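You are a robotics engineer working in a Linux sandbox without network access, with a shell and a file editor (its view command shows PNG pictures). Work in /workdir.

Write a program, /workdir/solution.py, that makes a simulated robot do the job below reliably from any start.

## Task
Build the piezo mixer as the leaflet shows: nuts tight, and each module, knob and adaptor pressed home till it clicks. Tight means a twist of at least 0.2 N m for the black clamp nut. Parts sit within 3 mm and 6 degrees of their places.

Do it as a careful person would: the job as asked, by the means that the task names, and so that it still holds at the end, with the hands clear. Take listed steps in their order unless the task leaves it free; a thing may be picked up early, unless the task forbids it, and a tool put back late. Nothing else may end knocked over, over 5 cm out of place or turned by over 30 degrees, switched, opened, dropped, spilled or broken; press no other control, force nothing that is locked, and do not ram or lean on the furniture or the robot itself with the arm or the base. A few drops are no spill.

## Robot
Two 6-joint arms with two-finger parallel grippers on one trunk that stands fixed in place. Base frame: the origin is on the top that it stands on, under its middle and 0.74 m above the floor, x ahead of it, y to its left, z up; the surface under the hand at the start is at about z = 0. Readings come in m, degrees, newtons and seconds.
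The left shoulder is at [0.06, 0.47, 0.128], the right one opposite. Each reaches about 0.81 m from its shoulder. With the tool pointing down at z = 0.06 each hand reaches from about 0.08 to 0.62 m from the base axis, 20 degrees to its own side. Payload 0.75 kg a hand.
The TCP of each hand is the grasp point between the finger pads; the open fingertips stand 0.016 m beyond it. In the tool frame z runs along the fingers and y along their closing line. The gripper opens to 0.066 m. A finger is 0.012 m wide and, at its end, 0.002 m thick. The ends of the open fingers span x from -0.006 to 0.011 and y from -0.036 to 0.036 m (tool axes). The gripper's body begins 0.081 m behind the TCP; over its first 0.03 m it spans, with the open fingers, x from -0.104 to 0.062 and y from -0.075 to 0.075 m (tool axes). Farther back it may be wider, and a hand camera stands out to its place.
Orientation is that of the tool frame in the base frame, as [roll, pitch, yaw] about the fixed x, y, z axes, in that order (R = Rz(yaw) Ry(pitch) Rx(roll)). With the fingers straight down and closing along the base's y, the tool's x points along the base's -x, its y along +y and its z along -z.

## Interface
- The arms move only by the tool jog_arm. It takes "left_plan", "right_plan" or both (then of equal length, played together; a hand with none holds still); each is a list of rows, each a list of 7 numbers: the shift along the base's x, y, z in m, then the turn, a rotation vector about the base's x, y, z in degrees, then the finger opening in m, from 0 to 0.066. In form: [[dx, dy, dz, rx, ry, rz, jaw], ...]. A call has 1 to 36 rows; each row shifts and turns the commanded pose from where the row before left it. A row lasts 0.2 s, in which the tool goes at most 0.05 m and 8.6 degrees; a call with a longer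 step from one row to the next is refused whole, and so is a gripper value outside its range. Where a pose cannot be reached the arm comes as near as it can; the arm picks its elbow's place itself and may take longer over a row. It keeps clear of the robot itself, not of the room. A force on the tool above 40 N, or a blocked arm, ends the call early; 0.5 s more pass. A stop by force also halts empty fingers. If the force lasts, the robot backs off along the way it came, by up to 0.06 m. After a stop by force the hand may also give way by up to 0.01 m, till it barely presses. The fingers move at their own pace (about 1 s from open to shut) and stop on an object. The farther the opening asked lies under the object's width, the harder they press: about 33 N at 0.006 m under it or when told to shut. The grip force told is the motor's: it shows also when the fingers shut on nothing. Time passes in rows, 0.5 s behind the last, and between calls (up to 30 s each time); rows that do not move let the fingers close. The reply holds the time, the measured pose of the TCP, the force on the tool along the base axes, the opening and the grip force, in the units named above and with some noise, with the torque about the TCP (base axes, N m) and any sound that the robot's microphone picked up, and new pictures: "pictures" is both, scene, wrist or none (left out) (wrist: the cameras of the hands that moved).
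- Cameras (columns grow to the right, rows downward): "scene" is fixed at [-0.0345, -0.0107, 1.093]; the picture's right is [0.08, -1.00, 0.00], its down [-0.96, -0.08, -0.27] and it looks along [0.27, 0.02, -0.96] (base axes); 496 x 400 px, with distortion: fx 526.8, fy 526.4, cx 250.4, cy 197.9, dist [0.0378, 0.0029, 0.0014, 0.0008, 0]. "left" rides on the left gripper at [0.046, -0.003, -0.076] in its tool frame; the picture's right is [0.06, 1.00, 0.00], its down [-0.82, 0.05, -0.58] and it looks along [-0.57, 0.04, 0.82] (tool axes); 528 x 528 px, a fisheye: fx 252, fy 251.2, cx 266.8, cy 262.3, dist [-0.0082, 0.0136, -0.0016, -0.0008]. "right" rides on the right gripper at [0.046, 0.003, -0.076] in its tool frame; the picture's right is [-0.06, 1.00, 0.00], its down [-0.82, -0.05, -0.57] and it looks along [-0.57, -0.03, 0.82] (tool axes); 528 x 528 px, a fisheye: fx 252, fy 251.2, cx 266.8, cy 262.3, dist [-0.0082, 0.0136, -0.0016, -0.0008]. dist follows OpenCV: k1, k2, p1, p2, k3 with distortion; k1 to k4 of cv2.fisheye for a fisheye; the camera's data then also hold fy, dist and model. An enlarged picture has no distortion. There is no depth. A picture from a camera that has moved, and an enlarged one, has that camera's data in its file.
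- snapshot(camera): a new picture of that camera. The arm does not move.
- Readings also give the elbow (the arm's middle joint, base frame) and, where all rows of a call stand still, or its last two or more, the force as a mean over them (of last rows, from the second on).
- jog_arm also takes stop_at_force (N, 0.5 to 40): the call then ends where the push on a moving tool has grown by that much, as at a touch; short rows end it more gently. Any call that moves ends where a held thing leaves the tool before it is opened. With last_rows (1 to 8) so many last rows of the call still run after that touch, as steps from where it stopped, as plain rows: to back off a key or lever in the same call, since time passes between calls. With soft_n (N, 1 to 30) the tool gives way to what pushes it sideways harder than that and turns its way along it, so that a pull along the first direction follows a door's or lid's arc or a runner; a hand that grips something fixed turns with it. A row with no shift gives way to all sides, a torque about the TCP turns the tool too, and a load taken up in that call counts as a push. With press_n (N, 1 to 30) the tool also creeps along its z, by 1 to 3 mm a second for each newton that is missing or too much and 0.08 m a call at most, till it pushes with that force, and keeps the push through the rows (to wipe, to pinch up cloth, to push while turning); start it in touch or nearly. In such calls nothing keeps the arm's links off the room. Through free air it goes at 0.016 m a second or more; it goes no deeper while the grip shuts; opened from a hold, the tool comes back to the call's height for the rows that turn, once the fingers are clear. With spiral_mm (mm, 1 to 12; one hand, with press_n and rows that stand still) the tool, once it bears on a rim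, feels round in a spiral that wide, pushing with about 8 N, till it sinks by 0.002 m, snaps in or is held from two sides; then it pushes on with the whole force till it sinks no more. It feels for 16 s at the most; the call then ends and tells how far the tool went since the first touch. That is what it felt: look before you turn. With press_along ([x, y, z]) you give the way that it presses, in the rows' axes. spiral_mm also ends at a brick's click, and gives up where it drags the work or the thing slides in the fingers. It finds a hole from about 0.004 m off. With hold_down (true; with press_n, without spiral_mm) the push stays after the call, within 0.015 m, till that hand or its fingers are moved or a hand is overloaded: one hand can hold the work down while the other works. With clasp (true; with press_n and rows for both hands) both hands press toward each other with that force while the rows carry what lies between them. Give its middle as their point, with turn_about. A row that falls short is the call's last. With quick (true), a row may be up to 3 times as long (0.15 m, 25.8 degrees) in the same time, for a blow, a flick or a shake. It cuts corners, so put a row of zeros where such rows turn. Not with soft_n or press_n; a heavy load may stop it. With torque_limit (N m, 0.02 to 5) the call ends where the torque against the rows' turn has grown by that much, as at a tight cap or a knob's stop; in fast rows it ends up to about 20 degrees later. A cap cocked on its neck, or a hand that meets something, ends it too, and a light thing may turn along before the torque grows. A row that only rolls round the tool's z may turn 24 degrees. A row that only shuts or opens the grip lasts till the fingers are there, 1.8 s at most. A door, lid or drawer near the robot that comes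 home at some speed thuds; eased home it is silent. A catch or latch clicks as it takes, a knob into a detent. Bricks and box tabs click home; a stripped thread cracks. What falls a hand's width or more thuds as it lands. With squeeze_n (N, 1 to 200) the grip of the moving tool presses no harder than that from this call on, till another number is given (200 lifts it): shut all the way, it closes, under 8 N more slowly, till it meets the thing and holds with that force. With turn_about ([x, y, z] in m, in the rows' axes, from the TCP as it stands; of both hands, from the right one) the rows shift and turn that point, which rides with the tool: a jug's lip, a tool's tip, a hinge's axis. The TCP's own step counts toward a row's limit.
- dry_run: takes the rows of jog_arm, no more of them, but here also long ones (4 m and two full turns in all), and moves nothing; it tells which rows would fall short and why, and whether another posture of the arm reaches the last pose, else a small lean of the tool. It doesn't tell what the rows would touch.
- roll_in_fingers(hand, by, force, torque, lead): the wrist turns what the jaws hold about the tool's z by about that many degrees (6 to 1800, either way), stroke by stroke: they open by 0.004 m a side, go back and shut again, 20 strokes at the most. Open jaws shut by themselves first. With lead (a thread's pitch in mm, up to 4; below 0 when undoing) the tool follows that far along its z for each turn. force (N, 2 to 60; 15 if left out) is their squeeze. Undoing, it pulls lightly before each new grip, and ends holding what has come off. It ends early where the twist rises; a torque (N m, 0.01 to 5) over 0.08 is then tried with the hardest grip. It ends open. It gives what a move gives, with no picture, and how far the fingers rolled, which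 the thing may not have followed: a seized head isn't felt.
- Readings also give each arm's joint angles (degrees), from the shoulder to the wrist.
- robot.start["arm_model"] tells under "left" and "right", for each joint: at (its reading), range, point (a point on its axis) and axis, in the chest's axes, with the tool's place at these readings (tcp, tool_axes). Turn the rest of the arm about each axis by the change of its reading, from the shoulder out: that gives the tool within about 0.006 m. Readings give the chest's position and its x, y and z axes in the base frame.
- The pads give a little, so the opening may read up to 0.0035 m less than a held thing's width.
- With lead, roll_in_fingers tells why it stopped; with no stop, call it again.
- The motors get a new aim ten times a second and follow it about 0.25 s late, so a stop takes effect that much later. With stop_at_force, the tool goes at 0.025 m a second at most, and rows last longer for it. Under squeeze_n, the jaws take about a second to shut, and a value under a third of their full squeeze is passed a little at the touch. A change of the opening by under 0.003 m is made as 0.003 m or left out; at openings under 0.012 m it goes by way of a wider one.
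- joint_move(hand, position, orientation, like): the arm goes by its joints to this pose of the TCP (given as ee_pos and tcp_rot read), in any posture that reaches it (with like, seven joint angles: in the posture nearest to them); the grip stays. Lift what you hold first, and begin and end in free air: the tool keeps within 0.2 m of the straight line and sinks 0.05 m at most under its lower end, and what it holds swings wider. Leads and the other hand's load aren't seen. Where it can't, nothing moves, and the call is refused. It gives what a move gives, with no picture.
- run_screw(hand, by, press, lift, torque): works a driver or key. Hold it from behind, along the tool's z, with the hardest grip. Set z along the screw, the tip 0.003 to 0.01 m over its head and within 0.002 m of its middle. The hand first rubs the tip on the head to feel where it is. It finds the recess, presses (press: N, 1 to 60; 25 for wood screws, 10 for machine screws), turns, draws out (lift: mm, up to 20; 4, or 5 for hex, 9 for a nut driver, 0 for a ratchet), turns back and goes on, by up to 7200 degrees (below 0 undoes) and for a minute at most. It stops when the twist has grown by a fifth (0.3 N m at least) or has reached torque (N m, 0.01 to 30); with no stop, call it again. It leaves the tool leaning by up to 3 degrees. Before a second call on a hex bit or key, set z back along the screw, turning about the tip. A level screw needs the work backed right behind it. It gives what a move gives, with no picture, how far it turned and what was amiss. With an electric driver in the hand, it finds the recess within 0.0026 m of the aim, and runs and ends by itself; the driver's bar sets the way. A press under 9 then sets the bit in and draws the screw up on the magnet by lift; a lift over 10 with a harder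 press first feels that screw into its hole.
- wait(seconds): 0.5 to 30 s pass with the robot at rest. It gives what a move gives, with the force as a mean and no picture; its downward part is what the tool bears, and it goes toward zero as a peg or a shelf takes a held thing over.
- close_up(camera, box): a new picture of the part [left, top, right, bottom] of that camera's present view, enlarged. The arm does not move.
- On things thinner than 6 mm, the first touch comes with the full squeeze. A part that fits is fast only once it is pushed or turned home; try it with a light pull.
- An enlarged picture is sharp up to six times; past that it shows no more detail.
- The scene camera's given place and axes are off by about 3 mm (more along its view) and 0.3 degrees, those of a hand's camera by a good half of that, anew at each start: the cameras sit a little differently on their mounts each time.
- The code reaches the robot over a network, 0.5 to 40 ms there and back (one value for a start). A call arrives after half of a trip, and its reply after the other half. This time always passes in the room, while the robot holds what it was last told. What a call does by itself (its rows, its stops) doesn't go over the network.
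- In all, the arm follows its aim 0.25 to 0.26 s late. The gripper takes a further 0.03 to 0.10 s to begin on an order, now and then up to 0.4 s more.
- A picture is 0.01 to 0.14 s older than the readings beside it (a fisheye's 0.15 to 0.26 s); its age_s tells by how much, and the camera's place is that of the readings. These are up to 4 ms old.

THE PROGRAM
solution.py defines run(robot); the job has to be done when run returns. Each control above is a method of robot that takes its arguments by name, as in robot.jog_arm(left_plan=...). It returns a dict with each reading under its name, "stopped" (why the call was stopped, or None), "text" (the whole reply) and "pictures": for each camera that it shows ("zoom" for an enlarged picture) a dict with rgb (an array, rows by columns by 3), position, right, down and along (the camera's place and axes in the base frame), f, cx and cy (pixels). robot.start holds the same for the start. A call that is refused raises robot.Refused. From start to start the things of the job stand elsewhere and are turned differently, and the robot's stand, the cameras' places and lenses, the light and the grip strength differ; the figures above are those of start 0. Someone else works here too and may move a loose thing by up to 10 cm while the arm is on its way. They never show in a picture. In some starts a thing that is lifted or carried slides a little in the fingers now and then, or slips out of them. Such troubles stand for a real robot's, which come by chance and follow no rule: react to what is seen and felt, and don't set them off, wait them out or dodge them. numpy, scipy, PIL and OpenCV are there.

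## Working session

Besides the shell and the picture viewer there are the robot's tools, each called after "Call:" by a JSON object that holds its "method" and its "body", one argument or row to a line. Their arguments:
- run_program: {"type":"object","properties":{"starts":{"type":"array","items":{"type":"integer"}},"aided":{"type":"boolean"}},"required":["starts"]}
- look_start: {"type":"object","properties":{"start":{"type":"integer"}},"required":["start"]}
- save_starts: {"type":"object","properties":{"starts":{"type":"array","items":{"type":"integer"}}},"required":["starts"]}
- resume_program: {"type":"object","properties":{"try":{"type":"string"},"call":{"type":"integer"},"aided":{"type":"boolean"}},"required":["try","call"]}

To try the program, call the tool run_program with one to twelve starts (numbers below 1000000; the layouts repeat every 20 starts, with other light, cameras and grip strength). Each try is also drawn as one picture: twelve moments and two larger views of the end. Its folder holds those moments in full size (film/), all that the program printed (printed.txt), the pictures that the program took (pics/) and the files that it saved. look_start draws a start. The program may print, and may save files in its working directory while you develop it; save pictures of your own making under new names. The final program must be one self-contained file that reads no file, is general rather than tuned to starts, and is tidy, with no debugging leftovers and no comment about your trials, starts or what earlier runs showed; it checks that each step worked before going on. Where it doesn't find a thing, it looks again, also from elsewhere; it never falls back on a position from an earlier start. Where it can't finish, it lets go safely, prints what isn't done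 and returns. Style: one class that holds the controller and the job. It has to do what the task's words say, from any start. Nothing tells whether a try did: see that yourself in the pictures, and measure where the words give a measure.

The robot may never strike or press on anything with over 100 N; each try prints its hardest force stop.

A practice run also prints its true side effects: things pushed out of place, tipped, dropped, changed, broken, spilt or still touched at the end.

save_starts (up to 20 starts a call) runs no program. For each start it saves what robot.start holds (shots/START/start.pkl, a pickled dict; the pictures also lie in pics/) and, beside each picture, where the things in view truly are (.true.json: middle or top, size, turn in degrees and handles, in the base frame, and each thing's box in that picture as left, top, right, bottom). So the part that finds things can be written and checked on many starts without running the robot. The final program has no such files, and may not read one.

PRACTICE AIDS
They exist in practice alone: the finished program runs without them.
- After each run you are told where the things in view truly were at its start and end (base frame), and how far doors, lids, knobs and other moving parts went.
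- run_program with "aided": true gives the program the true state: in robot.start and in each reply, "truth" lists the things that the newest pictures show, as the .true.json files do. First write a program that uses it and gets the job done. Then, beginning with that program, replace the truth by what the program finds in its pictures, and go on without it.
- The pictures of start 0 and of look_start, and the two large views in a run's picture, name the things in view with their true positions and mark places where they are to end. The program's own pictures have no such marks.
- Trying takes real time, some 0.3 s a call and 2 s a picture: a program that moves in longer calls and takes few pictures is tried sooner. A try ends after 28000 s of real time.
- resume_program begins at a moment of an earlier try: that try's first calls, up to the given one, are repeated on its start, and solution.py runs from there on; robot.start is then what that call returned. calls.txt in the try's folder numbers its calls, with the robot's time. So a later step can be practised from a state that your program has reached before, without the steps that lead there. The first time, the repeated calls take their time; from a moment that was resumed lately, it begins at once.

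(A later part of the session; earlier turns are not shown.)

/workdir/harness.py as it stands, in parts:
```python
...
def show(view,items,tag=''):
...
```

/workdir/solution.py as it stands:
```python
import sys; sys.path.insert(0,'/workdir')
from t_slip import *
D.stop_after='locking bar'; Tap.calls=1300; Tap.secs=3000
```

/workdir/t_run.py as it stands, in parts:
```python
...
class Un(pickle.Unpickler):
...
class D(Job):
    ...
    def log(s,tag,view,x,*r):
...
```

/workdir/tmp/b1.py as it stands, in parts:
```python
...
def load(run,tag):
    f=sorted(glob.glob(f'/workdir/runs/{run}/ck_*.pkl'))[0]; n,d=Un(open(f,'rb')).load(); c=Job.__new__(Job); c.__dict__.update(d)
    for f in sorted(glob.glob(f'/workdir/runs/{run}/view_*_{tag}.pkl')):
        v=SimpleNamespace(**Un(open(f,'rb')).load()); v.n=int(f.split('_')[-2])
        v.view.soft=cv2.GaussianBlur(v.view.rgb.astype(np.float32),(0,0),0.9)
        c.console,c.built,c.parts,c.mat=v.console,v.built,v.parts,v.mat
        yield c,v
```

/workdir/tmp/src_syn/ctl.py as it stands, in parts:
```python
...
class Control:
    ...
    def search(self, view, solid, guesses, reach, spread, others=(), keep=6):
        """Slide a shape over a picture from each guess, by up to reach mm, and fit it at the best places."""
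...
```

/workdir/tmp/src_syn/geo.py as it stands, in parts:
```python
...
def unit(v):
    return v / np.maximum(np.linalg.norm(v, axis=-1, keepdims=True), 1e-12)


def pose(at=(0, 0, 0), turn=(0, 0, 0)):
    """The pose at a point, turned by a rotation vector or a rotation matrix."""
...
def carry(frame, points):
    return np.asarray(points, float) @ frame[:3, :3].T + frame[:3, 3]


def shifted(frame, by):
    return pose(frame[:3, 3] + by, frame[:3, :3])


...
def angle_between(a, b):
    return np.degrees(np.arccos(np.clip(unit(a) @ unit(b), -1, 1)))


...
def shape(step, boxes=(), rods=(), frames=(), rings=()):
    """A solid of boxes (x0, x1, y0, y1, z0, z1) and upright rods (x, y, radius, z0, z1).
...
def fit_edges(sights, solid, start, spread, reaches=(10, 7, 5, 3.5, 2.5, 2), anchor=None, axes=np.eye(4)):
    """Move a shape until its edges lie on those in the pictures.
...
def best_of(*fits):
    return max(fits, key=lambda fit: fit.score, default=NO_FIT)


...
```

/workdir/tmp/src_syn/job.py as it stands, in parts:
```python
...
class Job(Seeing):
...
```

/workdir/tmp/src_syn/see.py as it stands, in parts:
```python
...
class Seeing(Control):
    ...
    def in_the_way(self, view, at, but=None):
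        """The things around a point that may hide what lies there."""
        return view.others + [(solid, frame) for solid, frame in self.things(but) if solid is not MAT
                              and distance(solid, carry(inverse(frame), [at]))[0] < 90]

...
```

View /workdir/tmp/m.png

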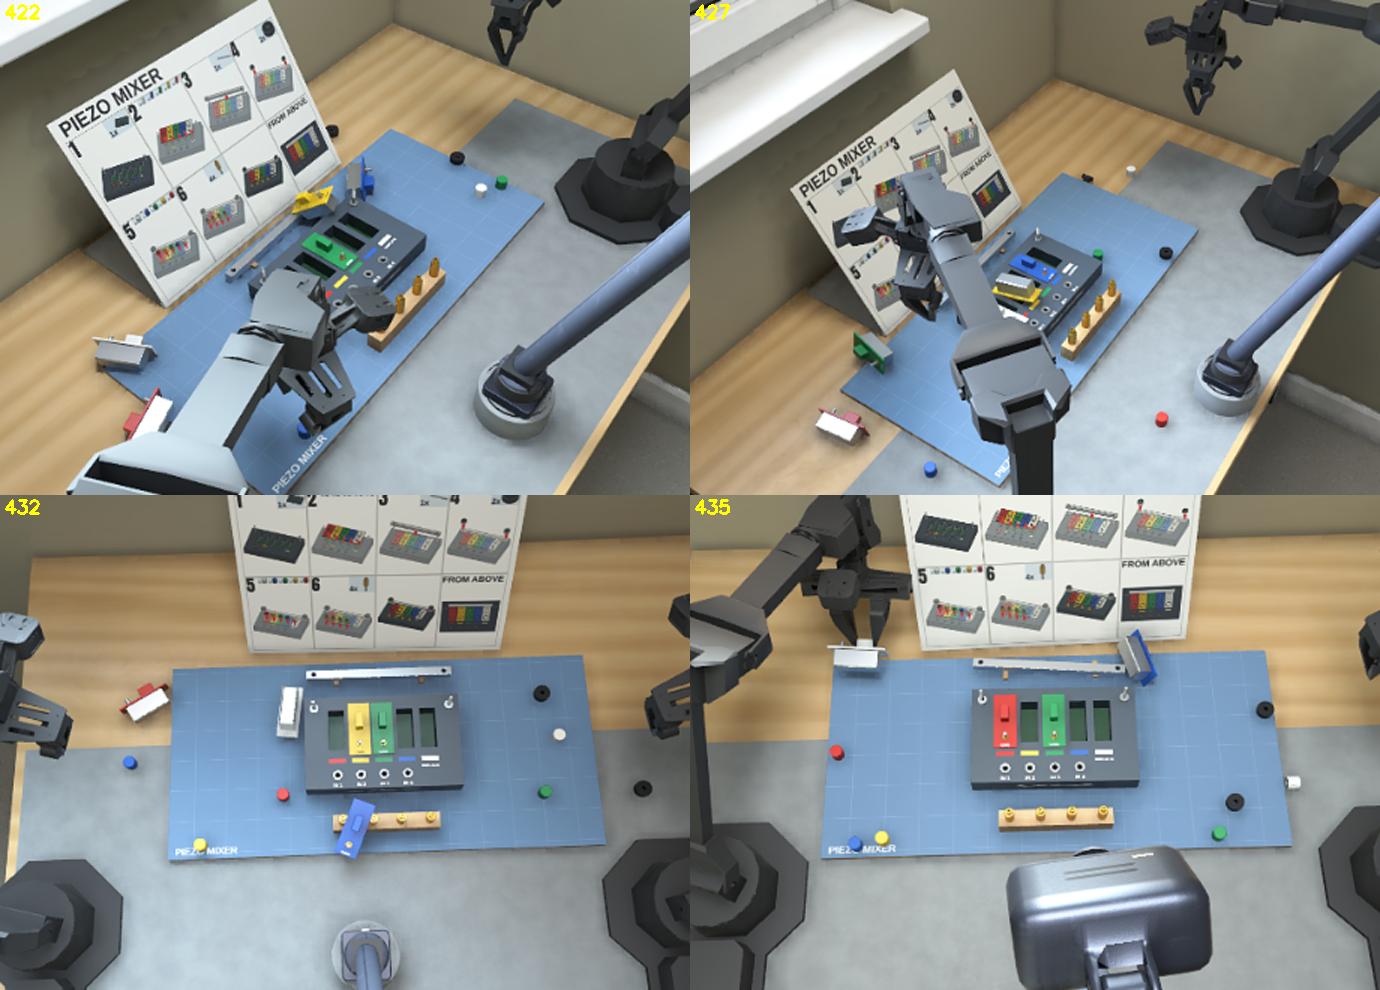

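```bash
cd /workdir; sed -n '/^def visible_edges/,$p' src/geo.py | awk '/^def (visible_edges|slide_edges|level|cheapest_way|fit_edges|best_of|ridge)/{p=1} /^def /{if($0!~/visible_edges|slide_edges|level|cheapest_way|fit_edges|best_of|ridge/)p=0} p'
```

```text
def visible_edges(view, solid, frame, others=()):
    """The edge samples that the camera sees of a shape whose pose in the camera's frame is given."""
    eye = inverse(frame)[:3, 3]
    edges = [solid.edges]
    for x, y, radius, z0, z1 in solid.rods:
        away = eye[:2] - (x, y)
        if np.linalg.norm(away) > 1.2 * radius:
            spread = np.arccos(radius / np.linalg.norm(away))
            for angle in np.arctan2(away[1], away[0]) + np.array([-spread, spread]):
                foot = (x + radius * np.cos(angle), y + radius * np.sin(angle))
                edges.append(line_points((*foot, z0), (*foot, z1), solid.step))
    edges = np.vstack(edges)
    edges = edges[in_picture(view, project(view, carry(frame, edges[:, :3])))]
    edges = edges[cast(solid, eye, edges[:, :3] - eye, 0.03).min(axis=0) > 1]
    return edges[~covered(others, carry(frame, edges[:, :3]), -1.0)]


def fit_edges(sights, solid, start, spread, reaches=(10, 7, 5, 3.5, 2.5, 2), anchor=None, axes=np.eye(4)):
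    """Move a shape until its edges lie on those in the pictures.

    sights are (view, things in the way), all in the frame of start, the shape's pose to begin with.
    spread tells how far the result may be from the anchor, by shift and turn along the axes of a pose.
    The result holds the pose, the share of the visible edges that were found, and a score.
    """
    frame, anchor = start, start if anchor is None else anchor
    axes = np.kron(np.eye(2), axes[:3, :3].T @ start[:3, :3])
    stiffness = axes.T @ np.diag(1 / np.asarray(spread, float) ** 2) @ axes
    for reach in reaches:
        rows = []
        for view, others in sights:
            back = inverse(view.pose)
            local = back @ frame
            edges = visible_edges(view, solid, local, [(s, back @ f) for s, f in others])
            if len(edges) < 6:
                continue
            pixels, normals = edge_pixels(view, local, edges)
            pull = np.column_stack([((project(view, carry(local, edges[:, :3] + 0.01 * axis)) - pixels)
                                     * normals).sum(axis=1) / 0.01 for axis in (X, Y, Z)])
            noise = np.maximum(0.2 * np.linalg.norm(pull, axis=1), 0.5)
            rows.append(np.column_stack([pull, np.radians(np.cross(edges[:, :3], pull)), noise,
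                                         *find_edges(view, pixels, normals, reach),
                                         solitude(local, edges, max(solid.step, 1.5)), normals]))
        if not rows:
            return SimpleNamespace(pose=start, share=0.0, score=0.0)
        table = np.vstack(rows)
        slope, (noise, gap, clear, alone), normals = table[:, :6], table[:, 6:10].T, table[:, 10:]
        drawn = offset(frame, anchor)
        step = np.zeros(6)
        for scale in np.maximum(reach * np.array([0.8, 0.4, 0.25, 0.2]), 0.8):
            weight = alone * clear / (1 + ((gap - slope @ step) / scale) ** 2) ** 2
            weight *= min(1, 40 * len(rows) / (weight.sum() + 1e-6)) / np.maximum(noise, scale / 2) ** 2
            step = np.linalg.solve(slope.T @ (weight[:, None] * slope) + stiffness,
                                   slope.T @ (weight * gap) + stiffness @ drawn)
        frame = frame @ pose(step[:3], step[3:])
    found = np.minimum(2 * clear, 1) * np.exp(-0.5 * ((gap - slope @ step) / np.maximum(0.8 * noise, 1)) ** 2)
    facing = alone * (normals @ unit(np.array([(1, 0), (1, 1), (0, 1), (-1, 1)], float)).T).T ** 4
    weakest = ((facing @ found + 1) / (facing.sum(axis=1) + 2)).min()
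    share = (alone @ found / alone.sum() + weakest) / 2
    return SimpleNamespace(pose=frame, share=share, score=max(solid.step, 1.5) * alone.sum() * share ** 3)


def ridge_maps(view, shrink):
    """How clearly an edge runs through each pixel of the shrunken picture, for eight directions."""
    if shrink not in view.ridges:
        small = cv2.resize(view.soft, None, fx=1 / shrink, fy=1 / shrink, interpolation=cv2.INTER_AREA)
        xx, xy, yy = gradients(small)
        maps = []
        for angle in np.arange(8) * np.pi / 4:
            lead = np.maximum((xx - yy) * np.float32(np.cos(angle)) + xy * np.float32(2 * np.sin(angle)), 0)
            maps.append(cv2.GaussianBlur(lead / (xx + yy + 25), (0, 0), 0.8))
        view.ridges[shrink] = np.array(maps)
    return view.ridges[shrink]


def slide_edges(view, solid, frame, others, reach, shrink, keep=3):
    """The best few (score, pose) found by sliding a shape's outline over the picture by up to reach pixels."""
    edges = visible_edges(view, solid, frame, others)
    if len(edges) < 6:
        return []
    edges = edges[::1 + len(edges) // 400]
    pixels, normals = edge_pixels(view, frame, edges)
    span = int(np.ceil(reach / shrink))
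    maps = np.pad(ridge_maps(view, shrink), ((0, 0), (span, span + 1), (span, span + 1)))
    cells = np.round((pixels + 0.5) / shrink - 0.5).astype(int)
    bins = np.round(np.arctan2(normals[:, 1], normals[:, 0]) / (np.pi / 8)).astype(int) % 8
    score = np.zeros((2 * span + 1, 2 * span + 1), np.float32)
    weights = solitude(frame, edges, max(solid.step, 3))
    weights = weights / np.sqrt(np.bincount(bins // 2, weights)[bins // 2] + 3)
    for (u, v), direction, weight in zip(cells, bins, (weights / weights.sum()).astype(np.float32)):
        score += weight * maps[direction, v:v + 2 * span + 1, u:u + 2 * span + 1]
    rows, columns = np.nonzero(score == cv2.dilate(score, np.ones((5, 5))))
    middle = pixels.mean(axis=0)
    found = []
    for i in np.argsort(-score[rows, columns])[:keep]:
        before, after = rays(view, [middle, middle + shrink * (np.array([columns[i], rows[i]]) - span)])
        pivot = carry(frame, edges[:, :3]).mean(axis=0)
        moved = pose(turn=unit(np.cross(before, after)) * angle_between(before, after))
        found.append((score[rows[i], columns[i]], shifted(frame, carry(moved, pivot) - pivot)))
    return found


def level(view, frame, like):
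    """A pose moved along the camera's line of sight to the height of another."""
    ray = frame[:3, 3] - view.pose[:3, 3]
    return shifted(frame, ray * (like[2, 3] - frame[2, 3]) / min(ray[2], -0.3 * np.linalg.norm(ray)))


NO_FIT = SimpleNamespace(pose=None, share=0.0, score=0.0)


def best_of(*fits):
    return max(fits, key=lambda fit: fit.score, default=NO_FIT)


# ---------------------------------------------------------------- planning

def cheapest_way(cost, toll):
    """The cheapest chain of moves from rest 0 to rest 1, if each costs a toll and cost[rest, hold] at both ends.

    Gives the total and the (rest, hold) pairs at the ends of the moves, or None.
    """
    left = np.where(np.arange(len(cost)) == 1, 0, np.inf)
    for _ in range(5):
        onward = (cost[1:] + left[1:, None]).min(axis=0)
        left = np.minimum(left, (cost + onward).min(axis=1) + toll)
    if np.isinf(left[0]):
        return None
    rest, ends = 0, []
    while rest != 1:
        hold = (cost[rest] + onward).argmin()
        ends.append((rest, hold))
        rest = 1 + (cost[1:, hold] + left[1:]).argmin()
        ends.append((rest, hold))
    return left[0], ends
```

```bash
cd /workdir && for s in "422 yellow" "427 yellow" "432 white" "432 blue" "435 blue"; do set -- $s; echo "== $s"; awk "/^DROP $2/{p=1} p" runs/049_start$1/log.txt | grep -v "^==" | head -9 | cut -c1-170; done; grep -n "yellow" runs/049_start435/log.txt | cut -c1-150 | sed -n 5,14p; du -sh runs/049_* | tail -3; df -h /workdir | tail -1
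```

```text
== 422 yellow
DROP yellow module f 0.73 [ 63. -49.  87.] tilt 0
Trying again: test drop.
TRUTH yellow module [101. -59.  10.] yaw -70.0 tilt 42 [0.008, 0.103]
[219] socket white module 0.32/11 [343.8 -75.9  64.3] tilt 2 yaw 0 d [-1.19  1.75 19.39  2.31  0.71  0.26]
[221] socket white module 0.31/12 [343.9 -75.6  74.4] tilt 1 yaw -1 d [-1.03  2.01 29.53  0.52 -0.75 -0.45]
[223] socket white module 0.22/4 [ 344.7 -111.9   69.8] tilt 1 yaw 0 d [-0.1   1.65 24.83  0.32  0.99  0.32]
[225] socket white module 0.33/14 [ 343.4 -112.2   72.5] tilt 5 yaw 0 d [-1.37  1.42 27.58 -4.57 -2.77  0.37]
[228] hunt  0.00/0  d 
[230] look [ 422. -103.    9.] modu 0.40/30 knob 0.49/7 clam 0.35/6 [ 466.9 -114.4   48.5] tilt 36 yaw -86
== 427 yellow
DROP yellow module f 0.69 [ 16. -18.  97.] tilt 0
Trying again: test drop.
TRUTH yellow module [12. 36. 14.] yaw 96.0 tilt 170 [0.029, 0.089]
[264] socket white module 0.30/10 [392.5   7.3  71. ] tilt 0 yaw -0 d [-0.71  0.47 26.62  0.3  -0.37 -0.15]
[267] socket white module 0.32/14 [391.5   8.2  66.4] tilt 1 yaw 0 d [-1.68  1.4  21.99 -0.73 -0.38  0.28]
[270] socket white module 0.28/8 [393.2  42.2  62.7] tilt 1 yaw 0 d [-0.2  -0.63 18.27  0.8  -1.11  0.29]
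[273] socket white module 0.29/10 [394.6  42.3  56.9] tilt 6 yaw 1 d [ 1.22 -0.53 12.54  5.8  -0.7   1.76]
[276] socket white module 0.34/15 [392.  -63.3  73.3] tilt 5 yaw 1 d [-0.98  1.87 28.81 -3.9  -2.76  0.72]
[279] socket white module 0.35/16 [393.5 -63.9  54.5] tilt 1 yaw -0 d [ 0.52  1.29 10.02 -1.1  -0.82  0.1 ]
== 432 white
DROP white module f 0.37 [-74. 143.  82.] tilt 0
Trying again: test drop.
TRUTH white module [ 59. 149. -12.] yaw -97.0 tilt 180 [0.009, 0.054]
[283] hunt  0.00/0  d 
[285] look [374. 117.   9.] modu 0.50/46 knob 0.31/3 clam 0.27/3 [385.9 103.1  24.9] tilt 17 yaw -7
[287] look [356. 121.   9.] modu 0.62/85 knob 0.47/12 clam 0.31/4 [386.7 102.7  25.7] tilt 2 yaw 173
[290] look [356. 121.   9.] modu 0.51/39 knob 0.61/25 clam 0.37/7 [384.2 103.   35.2] tilt 21 yaw -10
[290] both module [0.46 0.53] [33, 54] [386.94 102.57  24.91] 0.99
[290] both knob [0.6 0.3] [23, 4] [345.48 120.9   11.18] 0.04
== 432 blue
DROP blue module f 0.74 [-172.   73.   98.] tilt 9
Trying again: test drop.
TRUTH blue module [-141.   52.   13.] yaw -112.0 tilt 16 [0.026, 0.094]
[677] hunt  0.00/0  d 
[679] look [163.  19.   9.] modu 0.40/21 knob 0.34/5 clam 0.26/2 [188.   11.1  40.8] tilt 6 yaw -20
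[684] look [371. 133.   9.] modu 0.51/72 knob 0.38/8 clam 0.33/5 [385.9  93.9  38.2] tilt 104 yaw 173
[686] look [148.  14.   0.] modu 0.43/24 knob 0.35/6 clam 0.30/4 [184.2   2.6  54.4] tilt 12 yaw -25
[688] look [160.  44.   9.] modu 0.47/27 knob 0.34/5 clam 0.35/6 [179.5  -8.5  35. ] tilt 21 yaw -26
[690] look [353. 124.   9.] modu 0.54/52 knob 0.48/11 clam 0.46/14 [388.2 109.1  47.7] tilt 16 yaw 173
== 435 blue
DROP blue module f 0.47 [123. -71.  95.] tilt 43
Trying again: test drop.
TRUTH blue module [ 127. -133.  -18.] yaw 107.0 tilt 123 [0.0, 0.053]
[248] hunt  0.00/0  d 
[250] look [ 380. -130.    9.] modu 0.33/13 knob 0.35/5 clam 0.33/4 [ 407.2 -123.6   31. ] tilt 1 yaw -164
[252] look [ 387. -146.    9.] modu 0.32/18 knob 0.37/6 clam 0.34/5 [ 406.7 -147.5   31.4] tilt 67 yaw 16
[254] look [404. -64.   9.] modu 0.33/15 knob 0.50/8 clam 0.23/1 [418.6 -55.8  44.7] tilt 27 yaw -103
[256] look [404.  -6.   9.] modu 0.26/9 knob 0.34/4 clam 0.19/1 [438.7  16.5  29. ] tilt 70 yaw -102
[258] look [ 404. -123.    9.] modu 0.28/8 knob 0.33/5 clam 0.28/3 [ 408.  -123.2   39.1] tilt 13 yaw -163
102:   yellow module [ 325.3 -157.3   36.3] tilt 1 yaw -5 303 [0.   0.89 0.   0.  ]
110:   yellow knob [136.8 258.2   9.3] tilt 1 yaw 0 100 [0.  0.9 0.  0. ]
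113:[132] move yellow module right w12 tilt 10->10 cost 15 yellow
114:[137] near yellow module 0.79/148 [ 325.2 -157.2   36. ] tilt 0 yaw -5 d [-0.1   0.01 -0.23  0.38 -0.07 -0.01]
117:[144] held yellow module 0.76/85 [ 325.3 -158.4   85.7] tilt 1 yaw -5 d [ 0.66 -0.83 -0.45 -0.16 -0.05 -0.09] 0.76/85 0.76/86
119:[144] move yellow module right w12 tilt 10->10 cost 14 yellow
120:DROP yellow module f 0.35 [ 56. -68. 101.] tilt 1
122:TRUTH yellow module [ 49. -48.  16.] yaw -103.0 tilt 78 [0.04, 0.082]
134:[167] found yellow module 0.78/234 [335.5 -39.2  62.6] tilt 78 yaw -13 d 
135:[167] found yellow module 0.64/136 [335.9 -39.6  61.9] tilt 78 yaw -13 d 
163M	runs/049_start433
360M	runs/049_start435
177M	runs/049_start437
/dev/vda        252G   33G   49G  41% /
```

```bash
cd /workdir && cat > tmp/odd.py <<'EOF'
import sys,os,re,glob,time
os.environ['OMP_NUM_THREADS']='1'; os.environ['OPENBLAS_NUM_THREADS']='1'
sys.path.insert(0,'/workdir')
from t_run import *
def state(run,n):
    fs=[(int(f.split('ck_')[1].split('_')[0]),f) for f in glob.glob(f'/workdir/runs/{run}/ck_*.pkl')]
    _,d=Un(open(max(x for x in fs if x[0]<=n)[1],'rb')).load(); c=Job.__new__(Job); c.__dict__.update(d); return c
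def looks(run,tag='look'):
    for f in sorted(glob.glob(f'/workdir/runs/{run}/view_*_{tag}.pkl')): yield int(f.split('view_')[1][:4]),f
def loadv(f):
    d=Un(open(f,'rb')).load(); v=d['view']; v.soft=cv2.GaussianBlur(v.rgb.astype(np.float32),(0,0),0.9); return d
def drops(run):
    L=open(f'/workdir/runs/{run}/log.txt').read().split('\n'); out=[]; n=0
    for i,l in enumerate(L):
        m=re.match(r'\[(\d+)\]',l)
        if m: n=int(m.group(1))
        m=re.match(r'TRUTH (.*?) \[(.*?)\] yaw (\S+) tilt (\d+)',l)
        if m:
            end=next((int(re.match(r'\[(\d+)\]',x).group(1)) for x in L[i:] if re.match(r'\[\d+\] near '+m.group(1),x)),9999)
            out.append(SimpleNamespace(name=m.group(1),at=np.array(m.group(2).split(),float),yaw=float(m.group(3))+90,tilt=int(m.group(4)),n=n,end=end))
    return out
if __name__=='__main__':
    import pickle
    cases=[]
    for run in sorted(os.path.basename(d) for d in glob.glob('/workdir/runs/049_*')):
        for d in drops(run):
            if 'module' not in d.name: continue
            c=state(run,d.n+3); mid=carry(c.console,d.at); V=[]
            for n,f in looks(run):
                if d.n<n<d.end:
                    at=Un(open(f,'rb')).load()['extra'][0]
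                    if np.linalg.norm((at-mid)[:2])<42: V.append(n)
            print(run[-3:],d.name,d.at,d.tilt,'calls',d.end-d.n,V[:10])
            cases.append((run,d,mid,V))
    pickle.dump(cases,open('/workdir/tmp/odd_cases.pkl','wb'))
EOF
python tmp/odd.py | awk '$0!~/ (0|78) calls [0-9]?[0-9] /'
```

```text
420 yellow module [22. 42. 11.] 49 calls 56 [207, 229, 231]
420 green module [22. 99. 25.] 5 calls 30 [328, 330]
420 red module [ 14. 154. -20.] 78 calls 102 [405, 407]
422 yellow module [101. -59.  10.] 42 calls 9789 [230, 232, 238, 262, 264, 270, 294, 375, 377, 761]
422 green module [ 50. 168. -13.] 0 calls 331 [554, 557, 560, 562]
422 red module [ 29. 363. -23.] 81 calls 9087 [920, 922, 924, 926, 938, 940]
425 yellow module [ 148. -220.  -19.] 90 calls 267 [162, 164]
425 green module [-32.  40.  18.] 73 calls 45 [298, 300]
427 blue module [ 23. -41.  15.] 26 calls 30 [195, 197]
427 yellow module [12. 36. 14.] 170 calls 9744 [298, 301, 336, 370, 373, 378, 429, 432, 572, 575]
427 white module [-12. 111.  24.] 0 calls 9309 [719, 721, 723]
428 blue module [-364. -208.  -29.] 78 calls 299 [206, 208]
428 white module [256. 261. -28.] 78 calls 332 [231, 234]
432 green module [38. -3. 15.] 78 calls 359 [263, 265]
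432 white module [ 59. 149. -12.] 180 calls 9722 [285, 287, 290, 293, 296, 299, 361, 364, 407, 410]
432 blue module [-141.   52.   13.] 16 calls 9330 [679, 686, 701, 707, 709, 884, 886]
433 blue module [ 120. -171.   -3.] 26 calls 354 [172, 174]
435 blue module [ 127. -133.  -18.] 123 calls 9760 [250, 252, 258, 327, 588, 590, 598, 949, 953, 955]
435 green module [-63. 252. -13.] 0 calls 284 [536, 539, 544]
437 red module [36. 55. 16.] 73 calls 35 [182, 184]
437 green module [101. 265. -21.] 78 calls 130 [339, 341]
437 white module [-51.  93.  15.] 83 calls 48 [393, 396]
```

```bash
cd /workdir && cat > tmp/odd2.py <<'EOF'
from odd import *
import pickle
cases=pickle.load(open('/workdir/tmp/odd_cases.pkl','rb'))
HARD=[('420','yellow'),('422','yellow'),('427','yellow'),('432','white'),('432','blue'),('435','blue'),('427','blue'),('433','blue')]
def anyhow(c,view,at,kind,reach,P):
    others=c.in_the_way(view,at); mid=pose(-kind.shape.middle)
    turns=[pose(turn=yaw*Z)@pose(turn=pitch*Y)@pose(turn=roll*X)@mid for yaw in range(0,360,P['yaw']) for pitch in P['pitch'] for roll in range(0,360,P['roll'])]
    ray=at+10*Z-view.pose[:3,3]
    spread=[60,60,10,15,15,15]
    lies=[shifted(t,at+10*Z+ray*(h-at[2]-10)/ray[2]) for h in P['h'] for t in turns]
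    rough=c.search(view,kind.rough,lies,reach,spread,others,P['keep'])
    first=rough
    for _ in range(P['rounds']):
        pivot=pose(carry(rough.pose,kind.shape.middle),rough.pose[:3,:3])
        rolls=[pivot@pose(turn=flip)@pose(turn=(roll,pitch,0))@mid for roll in (-24,-12,0,12,24) for pitch in (-16,0,16) for flip in P['flips']]
        starts=[shifted(r,rise*unit(ray)) for r in rolls for rise in (-10,0,10)]
        rough=best_of(rough,c.search(view,kind.rough,starts,10,[10,10,6,8,8,8],others,8))
    return best_of(*(fit_edges([(view,others)],kind.shape,rough.pose@pose(turn=spin*Z),[5,5,3,8,8,8],(4,3,2,2)) for spin in (0,180)))
P=dict(yaw=15,pitch=(-35,0,35),roll=30,h=(30,58),keep=16,rounds=2,flips=[0*Z,180*Z])
if __name__=='__main__':
    P.update(eval('dict(%s)'%sys.argv[2]) if len(sys.argv)>2 else {})
    for i,(run,d,mid,V) in enumerate([x for x in cases if (x[0][-3:],x[1].name.split()[0]) in HARD]):
        if i%2!=int(sys.argv[1]): continue
        res=[]
        for n in V[:5]:
            D_=loadv(f'/workdir/runs/{run}/view_{n:04d}_look.pkl'); c=state(run,n); c.parts=[p for p in D_['parts'] if np.linalg.norm(carry(p.pose,p.kind.shape.middle)-mid)>15]; c.console=D_['console']
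            t=time.time(); fit=anyhow(c,D_['view'],D_['extra'][0],MODULE,6+0.75*MODULE.shape.radius,P)
            e=carry(fit.pose,MODULE.shape.middle)-mid; tilt=angle_between(fit.pose[:3,2],Z)
            ok=np.linalg.norm(e)<7 and abs(tilt-d.tilt)<10
            res.append(f"{n}:{'OK' if ok else '--'} {fit.share:.2f}/{fit.score:.0f} e{np.linalg.norm(e):.0f} t{tilt:.0f}")
            count[0]=n; os.chdir('/workdir/tmp'); show(D_['view'],[(MODULE.shape,fit.pose,D_['view'].others)],f'odd{run[-3:]} {n} {fit.share:.2f}')
        print(run[-3:],d.name[:3],d.tilt,f'{time.time()-t:.0f}s',' | '.join(res),flush=True)
EOF
cd tmp && rm -f v0*_odd*.jpg; (python odd2.py 0 > a.txt 2>&1 & python odd2.py 1 > b.txt 2>&1 & wait); cat a.txt b.txt
```

```text
420 yel 49 6s 207:OK 0.72/183 e2 t49 | 229:OK 0.68/142 e2 t49 | 231:-- 0.38/21 e35 t49
427 blu 26 5s 195:OK 0.72/178 e3 t27 | 197:-- 0.89/114 e30 t88
432 whi 180 6s 285:OK 0.92/351 e3 t180 | 287:OK 0.91/377 e4 t178 | 290:OK 0.88/321 e3 t179 | 293:OK 0.77/206 e3 t178 | 296:OK 0.78/251 e3 t179
433 blu 26 6s 172:OK 0.81/189 e2 t26 | 174:OK 0.73/144 e1 t26
422 yel 42 6s 230:-- 0.35/15 e47 t34 | 232:-- 0.42/35 e46 t154 | 238:-- 0.38/18 e49 t163 | 262:-- 0.46/44 e62 t144 | 264:OK 0.71/144 e2 t42
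427 yel 170 6s 298:-- 0.38/22 e25 t99 | 301:-- 0.78/119 e25 t96 | 336:-- 0.48/33 e42 t175 | 370:-- 0.46/41 e77 t85 | 373:-- 0.52/58 e78 t115
432 blu 16 7s 679:OK 0.63/75 e3 t16 | 686:-- 0.40/24 e42 t161 | 701:-- 0.33/13 e38 t139 | 707:-- 0.23/6 e67 t90 | 709:-- 0.41/27 e57 t173
435 blu 123 7s 250:-- 0.33/14 e10 t8 | 252:-- 0.34/21 e49 t110 | 258:OK 0.77/227 e7 t123 | 327:-- 0.33/19 e48 t151 | 588:OK 0.79/202 e7 t123
```

```bash
cd /workdir/tmp && python - <<'EOF'
import glob,cv2,numpy as np
names=['v0231_odd420','v0197_odd427','v0230_odd422','v0232_odd422','v0298_odd427','v0301_odd427','v0336_odd427','v0370_odd427','v0686_odd432','v0701_odd432','v0250_odd435','v0252_odd435']
ims=[cv2.resize(cv2.imread(n+'.jpg'),(350,350),interpolation=cv2.INTER_AREA) for n in names]
cv2.imwrite('m.png',np.vstack([np.hstack(ims[i:i+4]) for i in range(0,len(ims),4)]))
EOF
```

```text
(no output)
```

View /workdir/tmp/m.png

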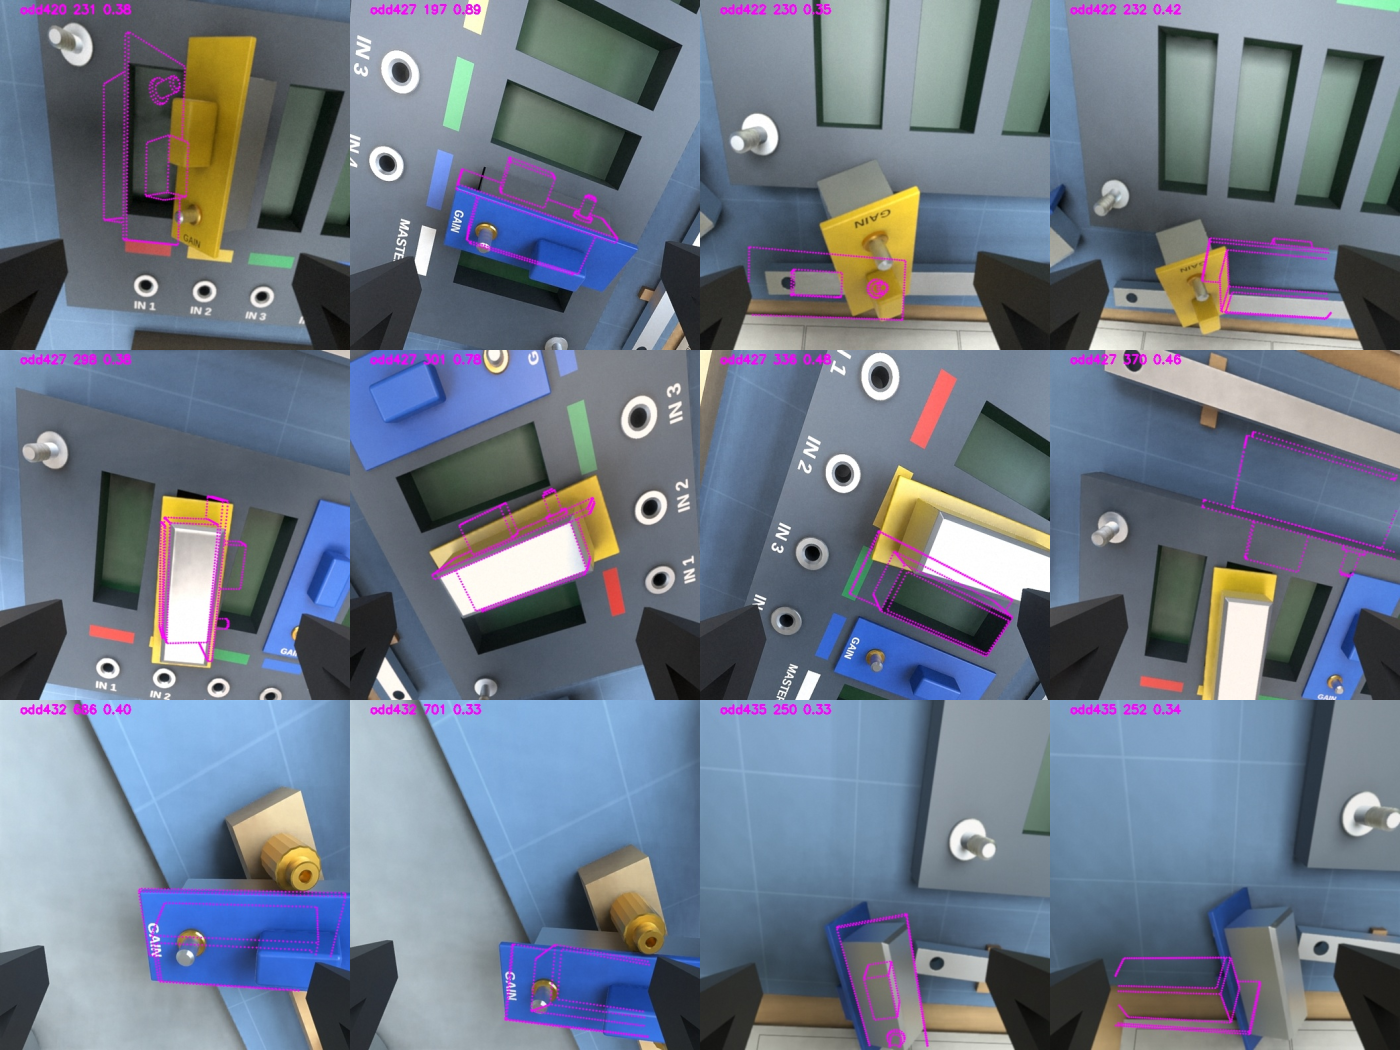

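```bash
cd /workdir && python - <<'EOF'
s=open('tmp/odd2.py').read()
a=s.index("def anyhow"); b=s.index("P=dict(")
s=s[:a]+'''def anyhow(c,view,at,kind,reach,P):
    mid=pose(-kind.shape.middle); others=view.others
    turns=[pose(turn=yaw*Z)@pose(turn=pitch*Y)@pose(turn=roll*X)@mid for yaw in range(0,360,P['yaw']) for pitch in P['pitch'] for roll in range(0,360,P['roll'])]
    ray=view.pose[:3,2]; eye=view.pose[:3,3]
    spread=[60,60,10,15,15,15]
    lies=[shifted(t,eye+ray*(h-eye[2])/ray[2]) for h in P['h'] for t in turns]
    rough=c.search(view,kind.rough,lies,reach+P['more'],spread,others,P['keep'])
    for _ in range(P['rounds']):
        pivot=pose(carry(rough.pose,kind.shape.middle),rough.pose[:3,:3])
        rolls=[pivot@pose(turn=flip)@pose(turn=(roll,pitch,0))@mid for roll in (-24,-12,0,12,24) for pitch in (-16,0,16) for flip in P['flips']]
        starts=[shifted(r,rise*unit(ray)) for r in rolls for rise in (-10,0,10)]
        rough=best_of(rough,c.search(view,kind.rough,starts,10,[10,10,6,8,8,8],others,8))
    return best_of(*(fit_edges([(view,others)],kind.shape,rough.pose@pose(turn=spin*Z),[5,5,3,8,8,8],(4,3,2,2)) for spin in (0,180)))
'''+s[b:].replace("keep=16,","keep=16,more=0,")
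open('tmp/odd2.py','w').write(s)
EOF
cd tmp; for o in "more=0" "more=15" "more=15,keep=30,h=(28,46,64)"; do echo "$o"; (python odd2.py 0 $o > a.txt 2>&1 & python odd2.py 1 $o > b.txt 2>&1 & wait); cat a.txt b.txt | sed 's/ e[0-9]* t[0-9]*//g'; done
```

```text
more=0
420 yel 49 4s 207:-- 0.39/33 | 229:-- 0.45/31 | 231:-- 0.61/46
427 blu 26 4s 195:-- 0.39/34 | 197:-- 0.34/23
432 whi 180 4s 285:-- 0.43/37 | 287:-- 0.37/16 | 290:-- 0.37/16 | 293:-- 0.44/41 | 296:-- 0.34/22
433 blu 26 4s 172:-- 0.53/33 | 174:OK 0.73/146
422 yel 42 5s 230:-- 0.45/20 | 232:-- 0.40/28 | 238:-- 0.49/37 | 262:-- 0.45/34 | 264:OK 0.71/144
427 yel 170 4s 298:-- 0.41/30 | 301:-- 0.33/20 | 336:-- 0.39/27 | 370:OK 0.79/210 | 373:-- 0.42/25
432 blu 16 4s 679:-- 0.29/13 | 686:-- 0.50/22 | 701:-- 0.34/15 | 707:-- 0.49/30 | 709:OK 0.68/128
435 blu 123 4s 250:OK 0.73/230 | 252:OK 0.70/221 | 258:-- 0.35/21 | 327:-- 0.45/44 | 588:-- 0.55/75
more=15
420 yel 49 4s 207:-- 0.33/20 | 229:-- 0.45/31 | 231:-- 0.57/31
427 blu 26 4s 195:-- 0.33/22 | 197:-- 0.43/43
432 whi 180 4s 285:OK 0.92/346 | 287:-- 0.53/76 | 290:-- 0.31/10 | 293:-- 0.35/24 | 296:OK 0.77/250
433 blu 26 4s 172:-- 0.48/27 | 174:OK 0.73/145
422 yel 42 4s 230:-- 0.50/26 | 232:-- 0.48/49 | 238:-- 0.42/36 | 262:-- 0.40/28 | 264:OK 0.71/144
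427 yel 170 4s 298:OK 0.91/393 | 301:-- 0.33/20 | 336:-- 0.35/19 | 370:OK 0.79/210 | 373:-- 0.38/25
432 blu 16 4s 679:-- 0.30/7 | 686:-- 0.34/18 | 701:-- 0.41/24 | 707:-- 0.53/41 | 709:OK 0.68/129
435 blu 123 4s 250:-- 0.56/34 | 252:-- 0.61/46 | 258:-- 0.32/14 | 327:-- 0.45/45 | 588:OK 0.79/205
more=15,keep=30,h=(28,46,64)
420 yel 49 6s 207:-- 0.41/40 | 229:-- 0.45/31 | 231:-- 0.44/23
427 blu 26 6s 195:-- 0.45/33 | 197:-- 0.52/51
432 whi 180 6s 285:OK 0.92/350 | 287:OK 0.91/377 | 290:-- 0.29/11 | 293:OK 0.89/316 | 296:OK 0.77/250
433 blu 26 7s 172:-- 0.67/25 | 174:OK 0.73/144
422 yel 42 6s 230:-- 0.59/48 | 232:-- 0.44/49 | 238:-- 0.40/27 | 262:-- 0.39/21 | 264:OK 0.71/144
427 yel 170 5s 298:OK 0.91/393 | 301:-- 0.33/20 | 336:-- 0.45/36 | 370:OK 0.92/340 | 373:-- 0.36/23
432 blu 16 6s 679:OK 0.64/75 | 686:-- 0.49/15 | 701:-- 0.37/20 | 707:-- 0.52/43 | 709:OK 0.68/129
435 blu 123 6s 250:-- 0.56/34 | 252:-- 0.51/57 | 258:-- 0.33/16 | 327:-- 0.44/43 | 588:-- 0.54/75
```

```bash
cd /workdir && cp old/final_v2.py solution.py && wc solution.py && ls && ls src old tmp | head -120 && diff -r old/src_v2 src | head -60
```

```text
 1767 11575 90490 solution.py
__pycache__
build.py
data.py
dbg.py
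dev.py
final.py
harness.py
kin.py
m.py
old
pics
runs
shots
solution.py
src
start0
t_data.py
t_fix.py
t_mod.py
t_phys.py
t_push.py
t_run.py
t_slip.py
tmp
old:
final_v1.py
final_v2.py
src0
src_v1
src_v2
v1
v2

src:
__pycache__
arm.py
ctl.py
geo.py
job.py
parts.py
see.py

tmp:
a.txt
b.txt
b1.py
b2.py
b3.py
b4.py
b5.py
barlog.py
barstat.py
c1.pkl
c1.py
c2.py
c3.py
c4.py
c5.py
ck.py
crop.py
dryF.pkl
e1.pkl
e1.py
e2.py
e3.py
e9.py
e_a.py
e_b.py
ed.py
endm.py
f1.py
f2.py
g1.py
g2.py
h1.py
i1.py
i2.py
i3.py
instat.py
j.py
k1.py
k2.py
lay.py
lg.sh
m.png
m100.png
m105.png
mon.sh
mon.txt
mont.py
mz.py
o1.txt
o2.txt
odd.py
odd2.py
odd_cases.pkl
p1.py
p2.py
p3.py
plot.py
q1.py
q2.py
q3.py
q4.py
q5.py
r1.py
r2.py
scenes0.png
scenes1.png
see_old.py
slide.py
spstat.py
src_syn
st.py
stub.py
syn_a.txt
syn_b.txt
synth.py
synth2.py
t_far.py
tr.py
tr2.py
tr3.py
tr4.py
twstat.py
v0172_odd433.jpg
v0174_odd433.jpg
v0195_odd427.jpg
v0197_odd427.jpg
v0207_odd420.jpg
v0229_odd420.jpg
v0230_odd422.jpg
v0231_odd420.jpg
v0232_odd422.jpg
v0238_odd422.jpg
v0250_odd435.jpg
v0252_odd435.jpg
v0258_odd435.jpg
v0262_odd422.jpg
v0264_odd422.jpg
v0285_odd432.jpg
v0287_odd432.jpg
v0290_odd432.jpg
v0293_odd432.jpg
Binary files old/src_v2/__pycache__/job.cpython-313.pyc and src/__pycache__/job.cpython-313.pyc differ
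Binary files old/src_v2/__pycache__/parts.cpython-313.pyc and src/__pycache__/parts.cpython-313.pyc differ
diff -r old/src_v2/job.py src/job.py
224c224
<         if height() > kind.entry - 2.5 or kind is BAR and arm.force[2] > 6.5:
---
>         if height() > kind.entry - 2.5 or arm.force[2] > 6.5:
diff -r old/src_v2/parts.py src/parts.py
156,157c156,157
<     "locking bar", bar_shape, 2, 180, (0,), (0,),
<     [hold for y in (0, 18, -18) for hold in grips((0, y, -4), (90,), (0, 10, 20, 30), 4, 14)],
---
>     "locking bar", bar_shape, 2, 360, (0,), (0,),
>     [hold for y in (0, 18, -18) for hold in grips((0, y, -4), (90, -90), (0, 10, 20, 30), 4, 14)],
```

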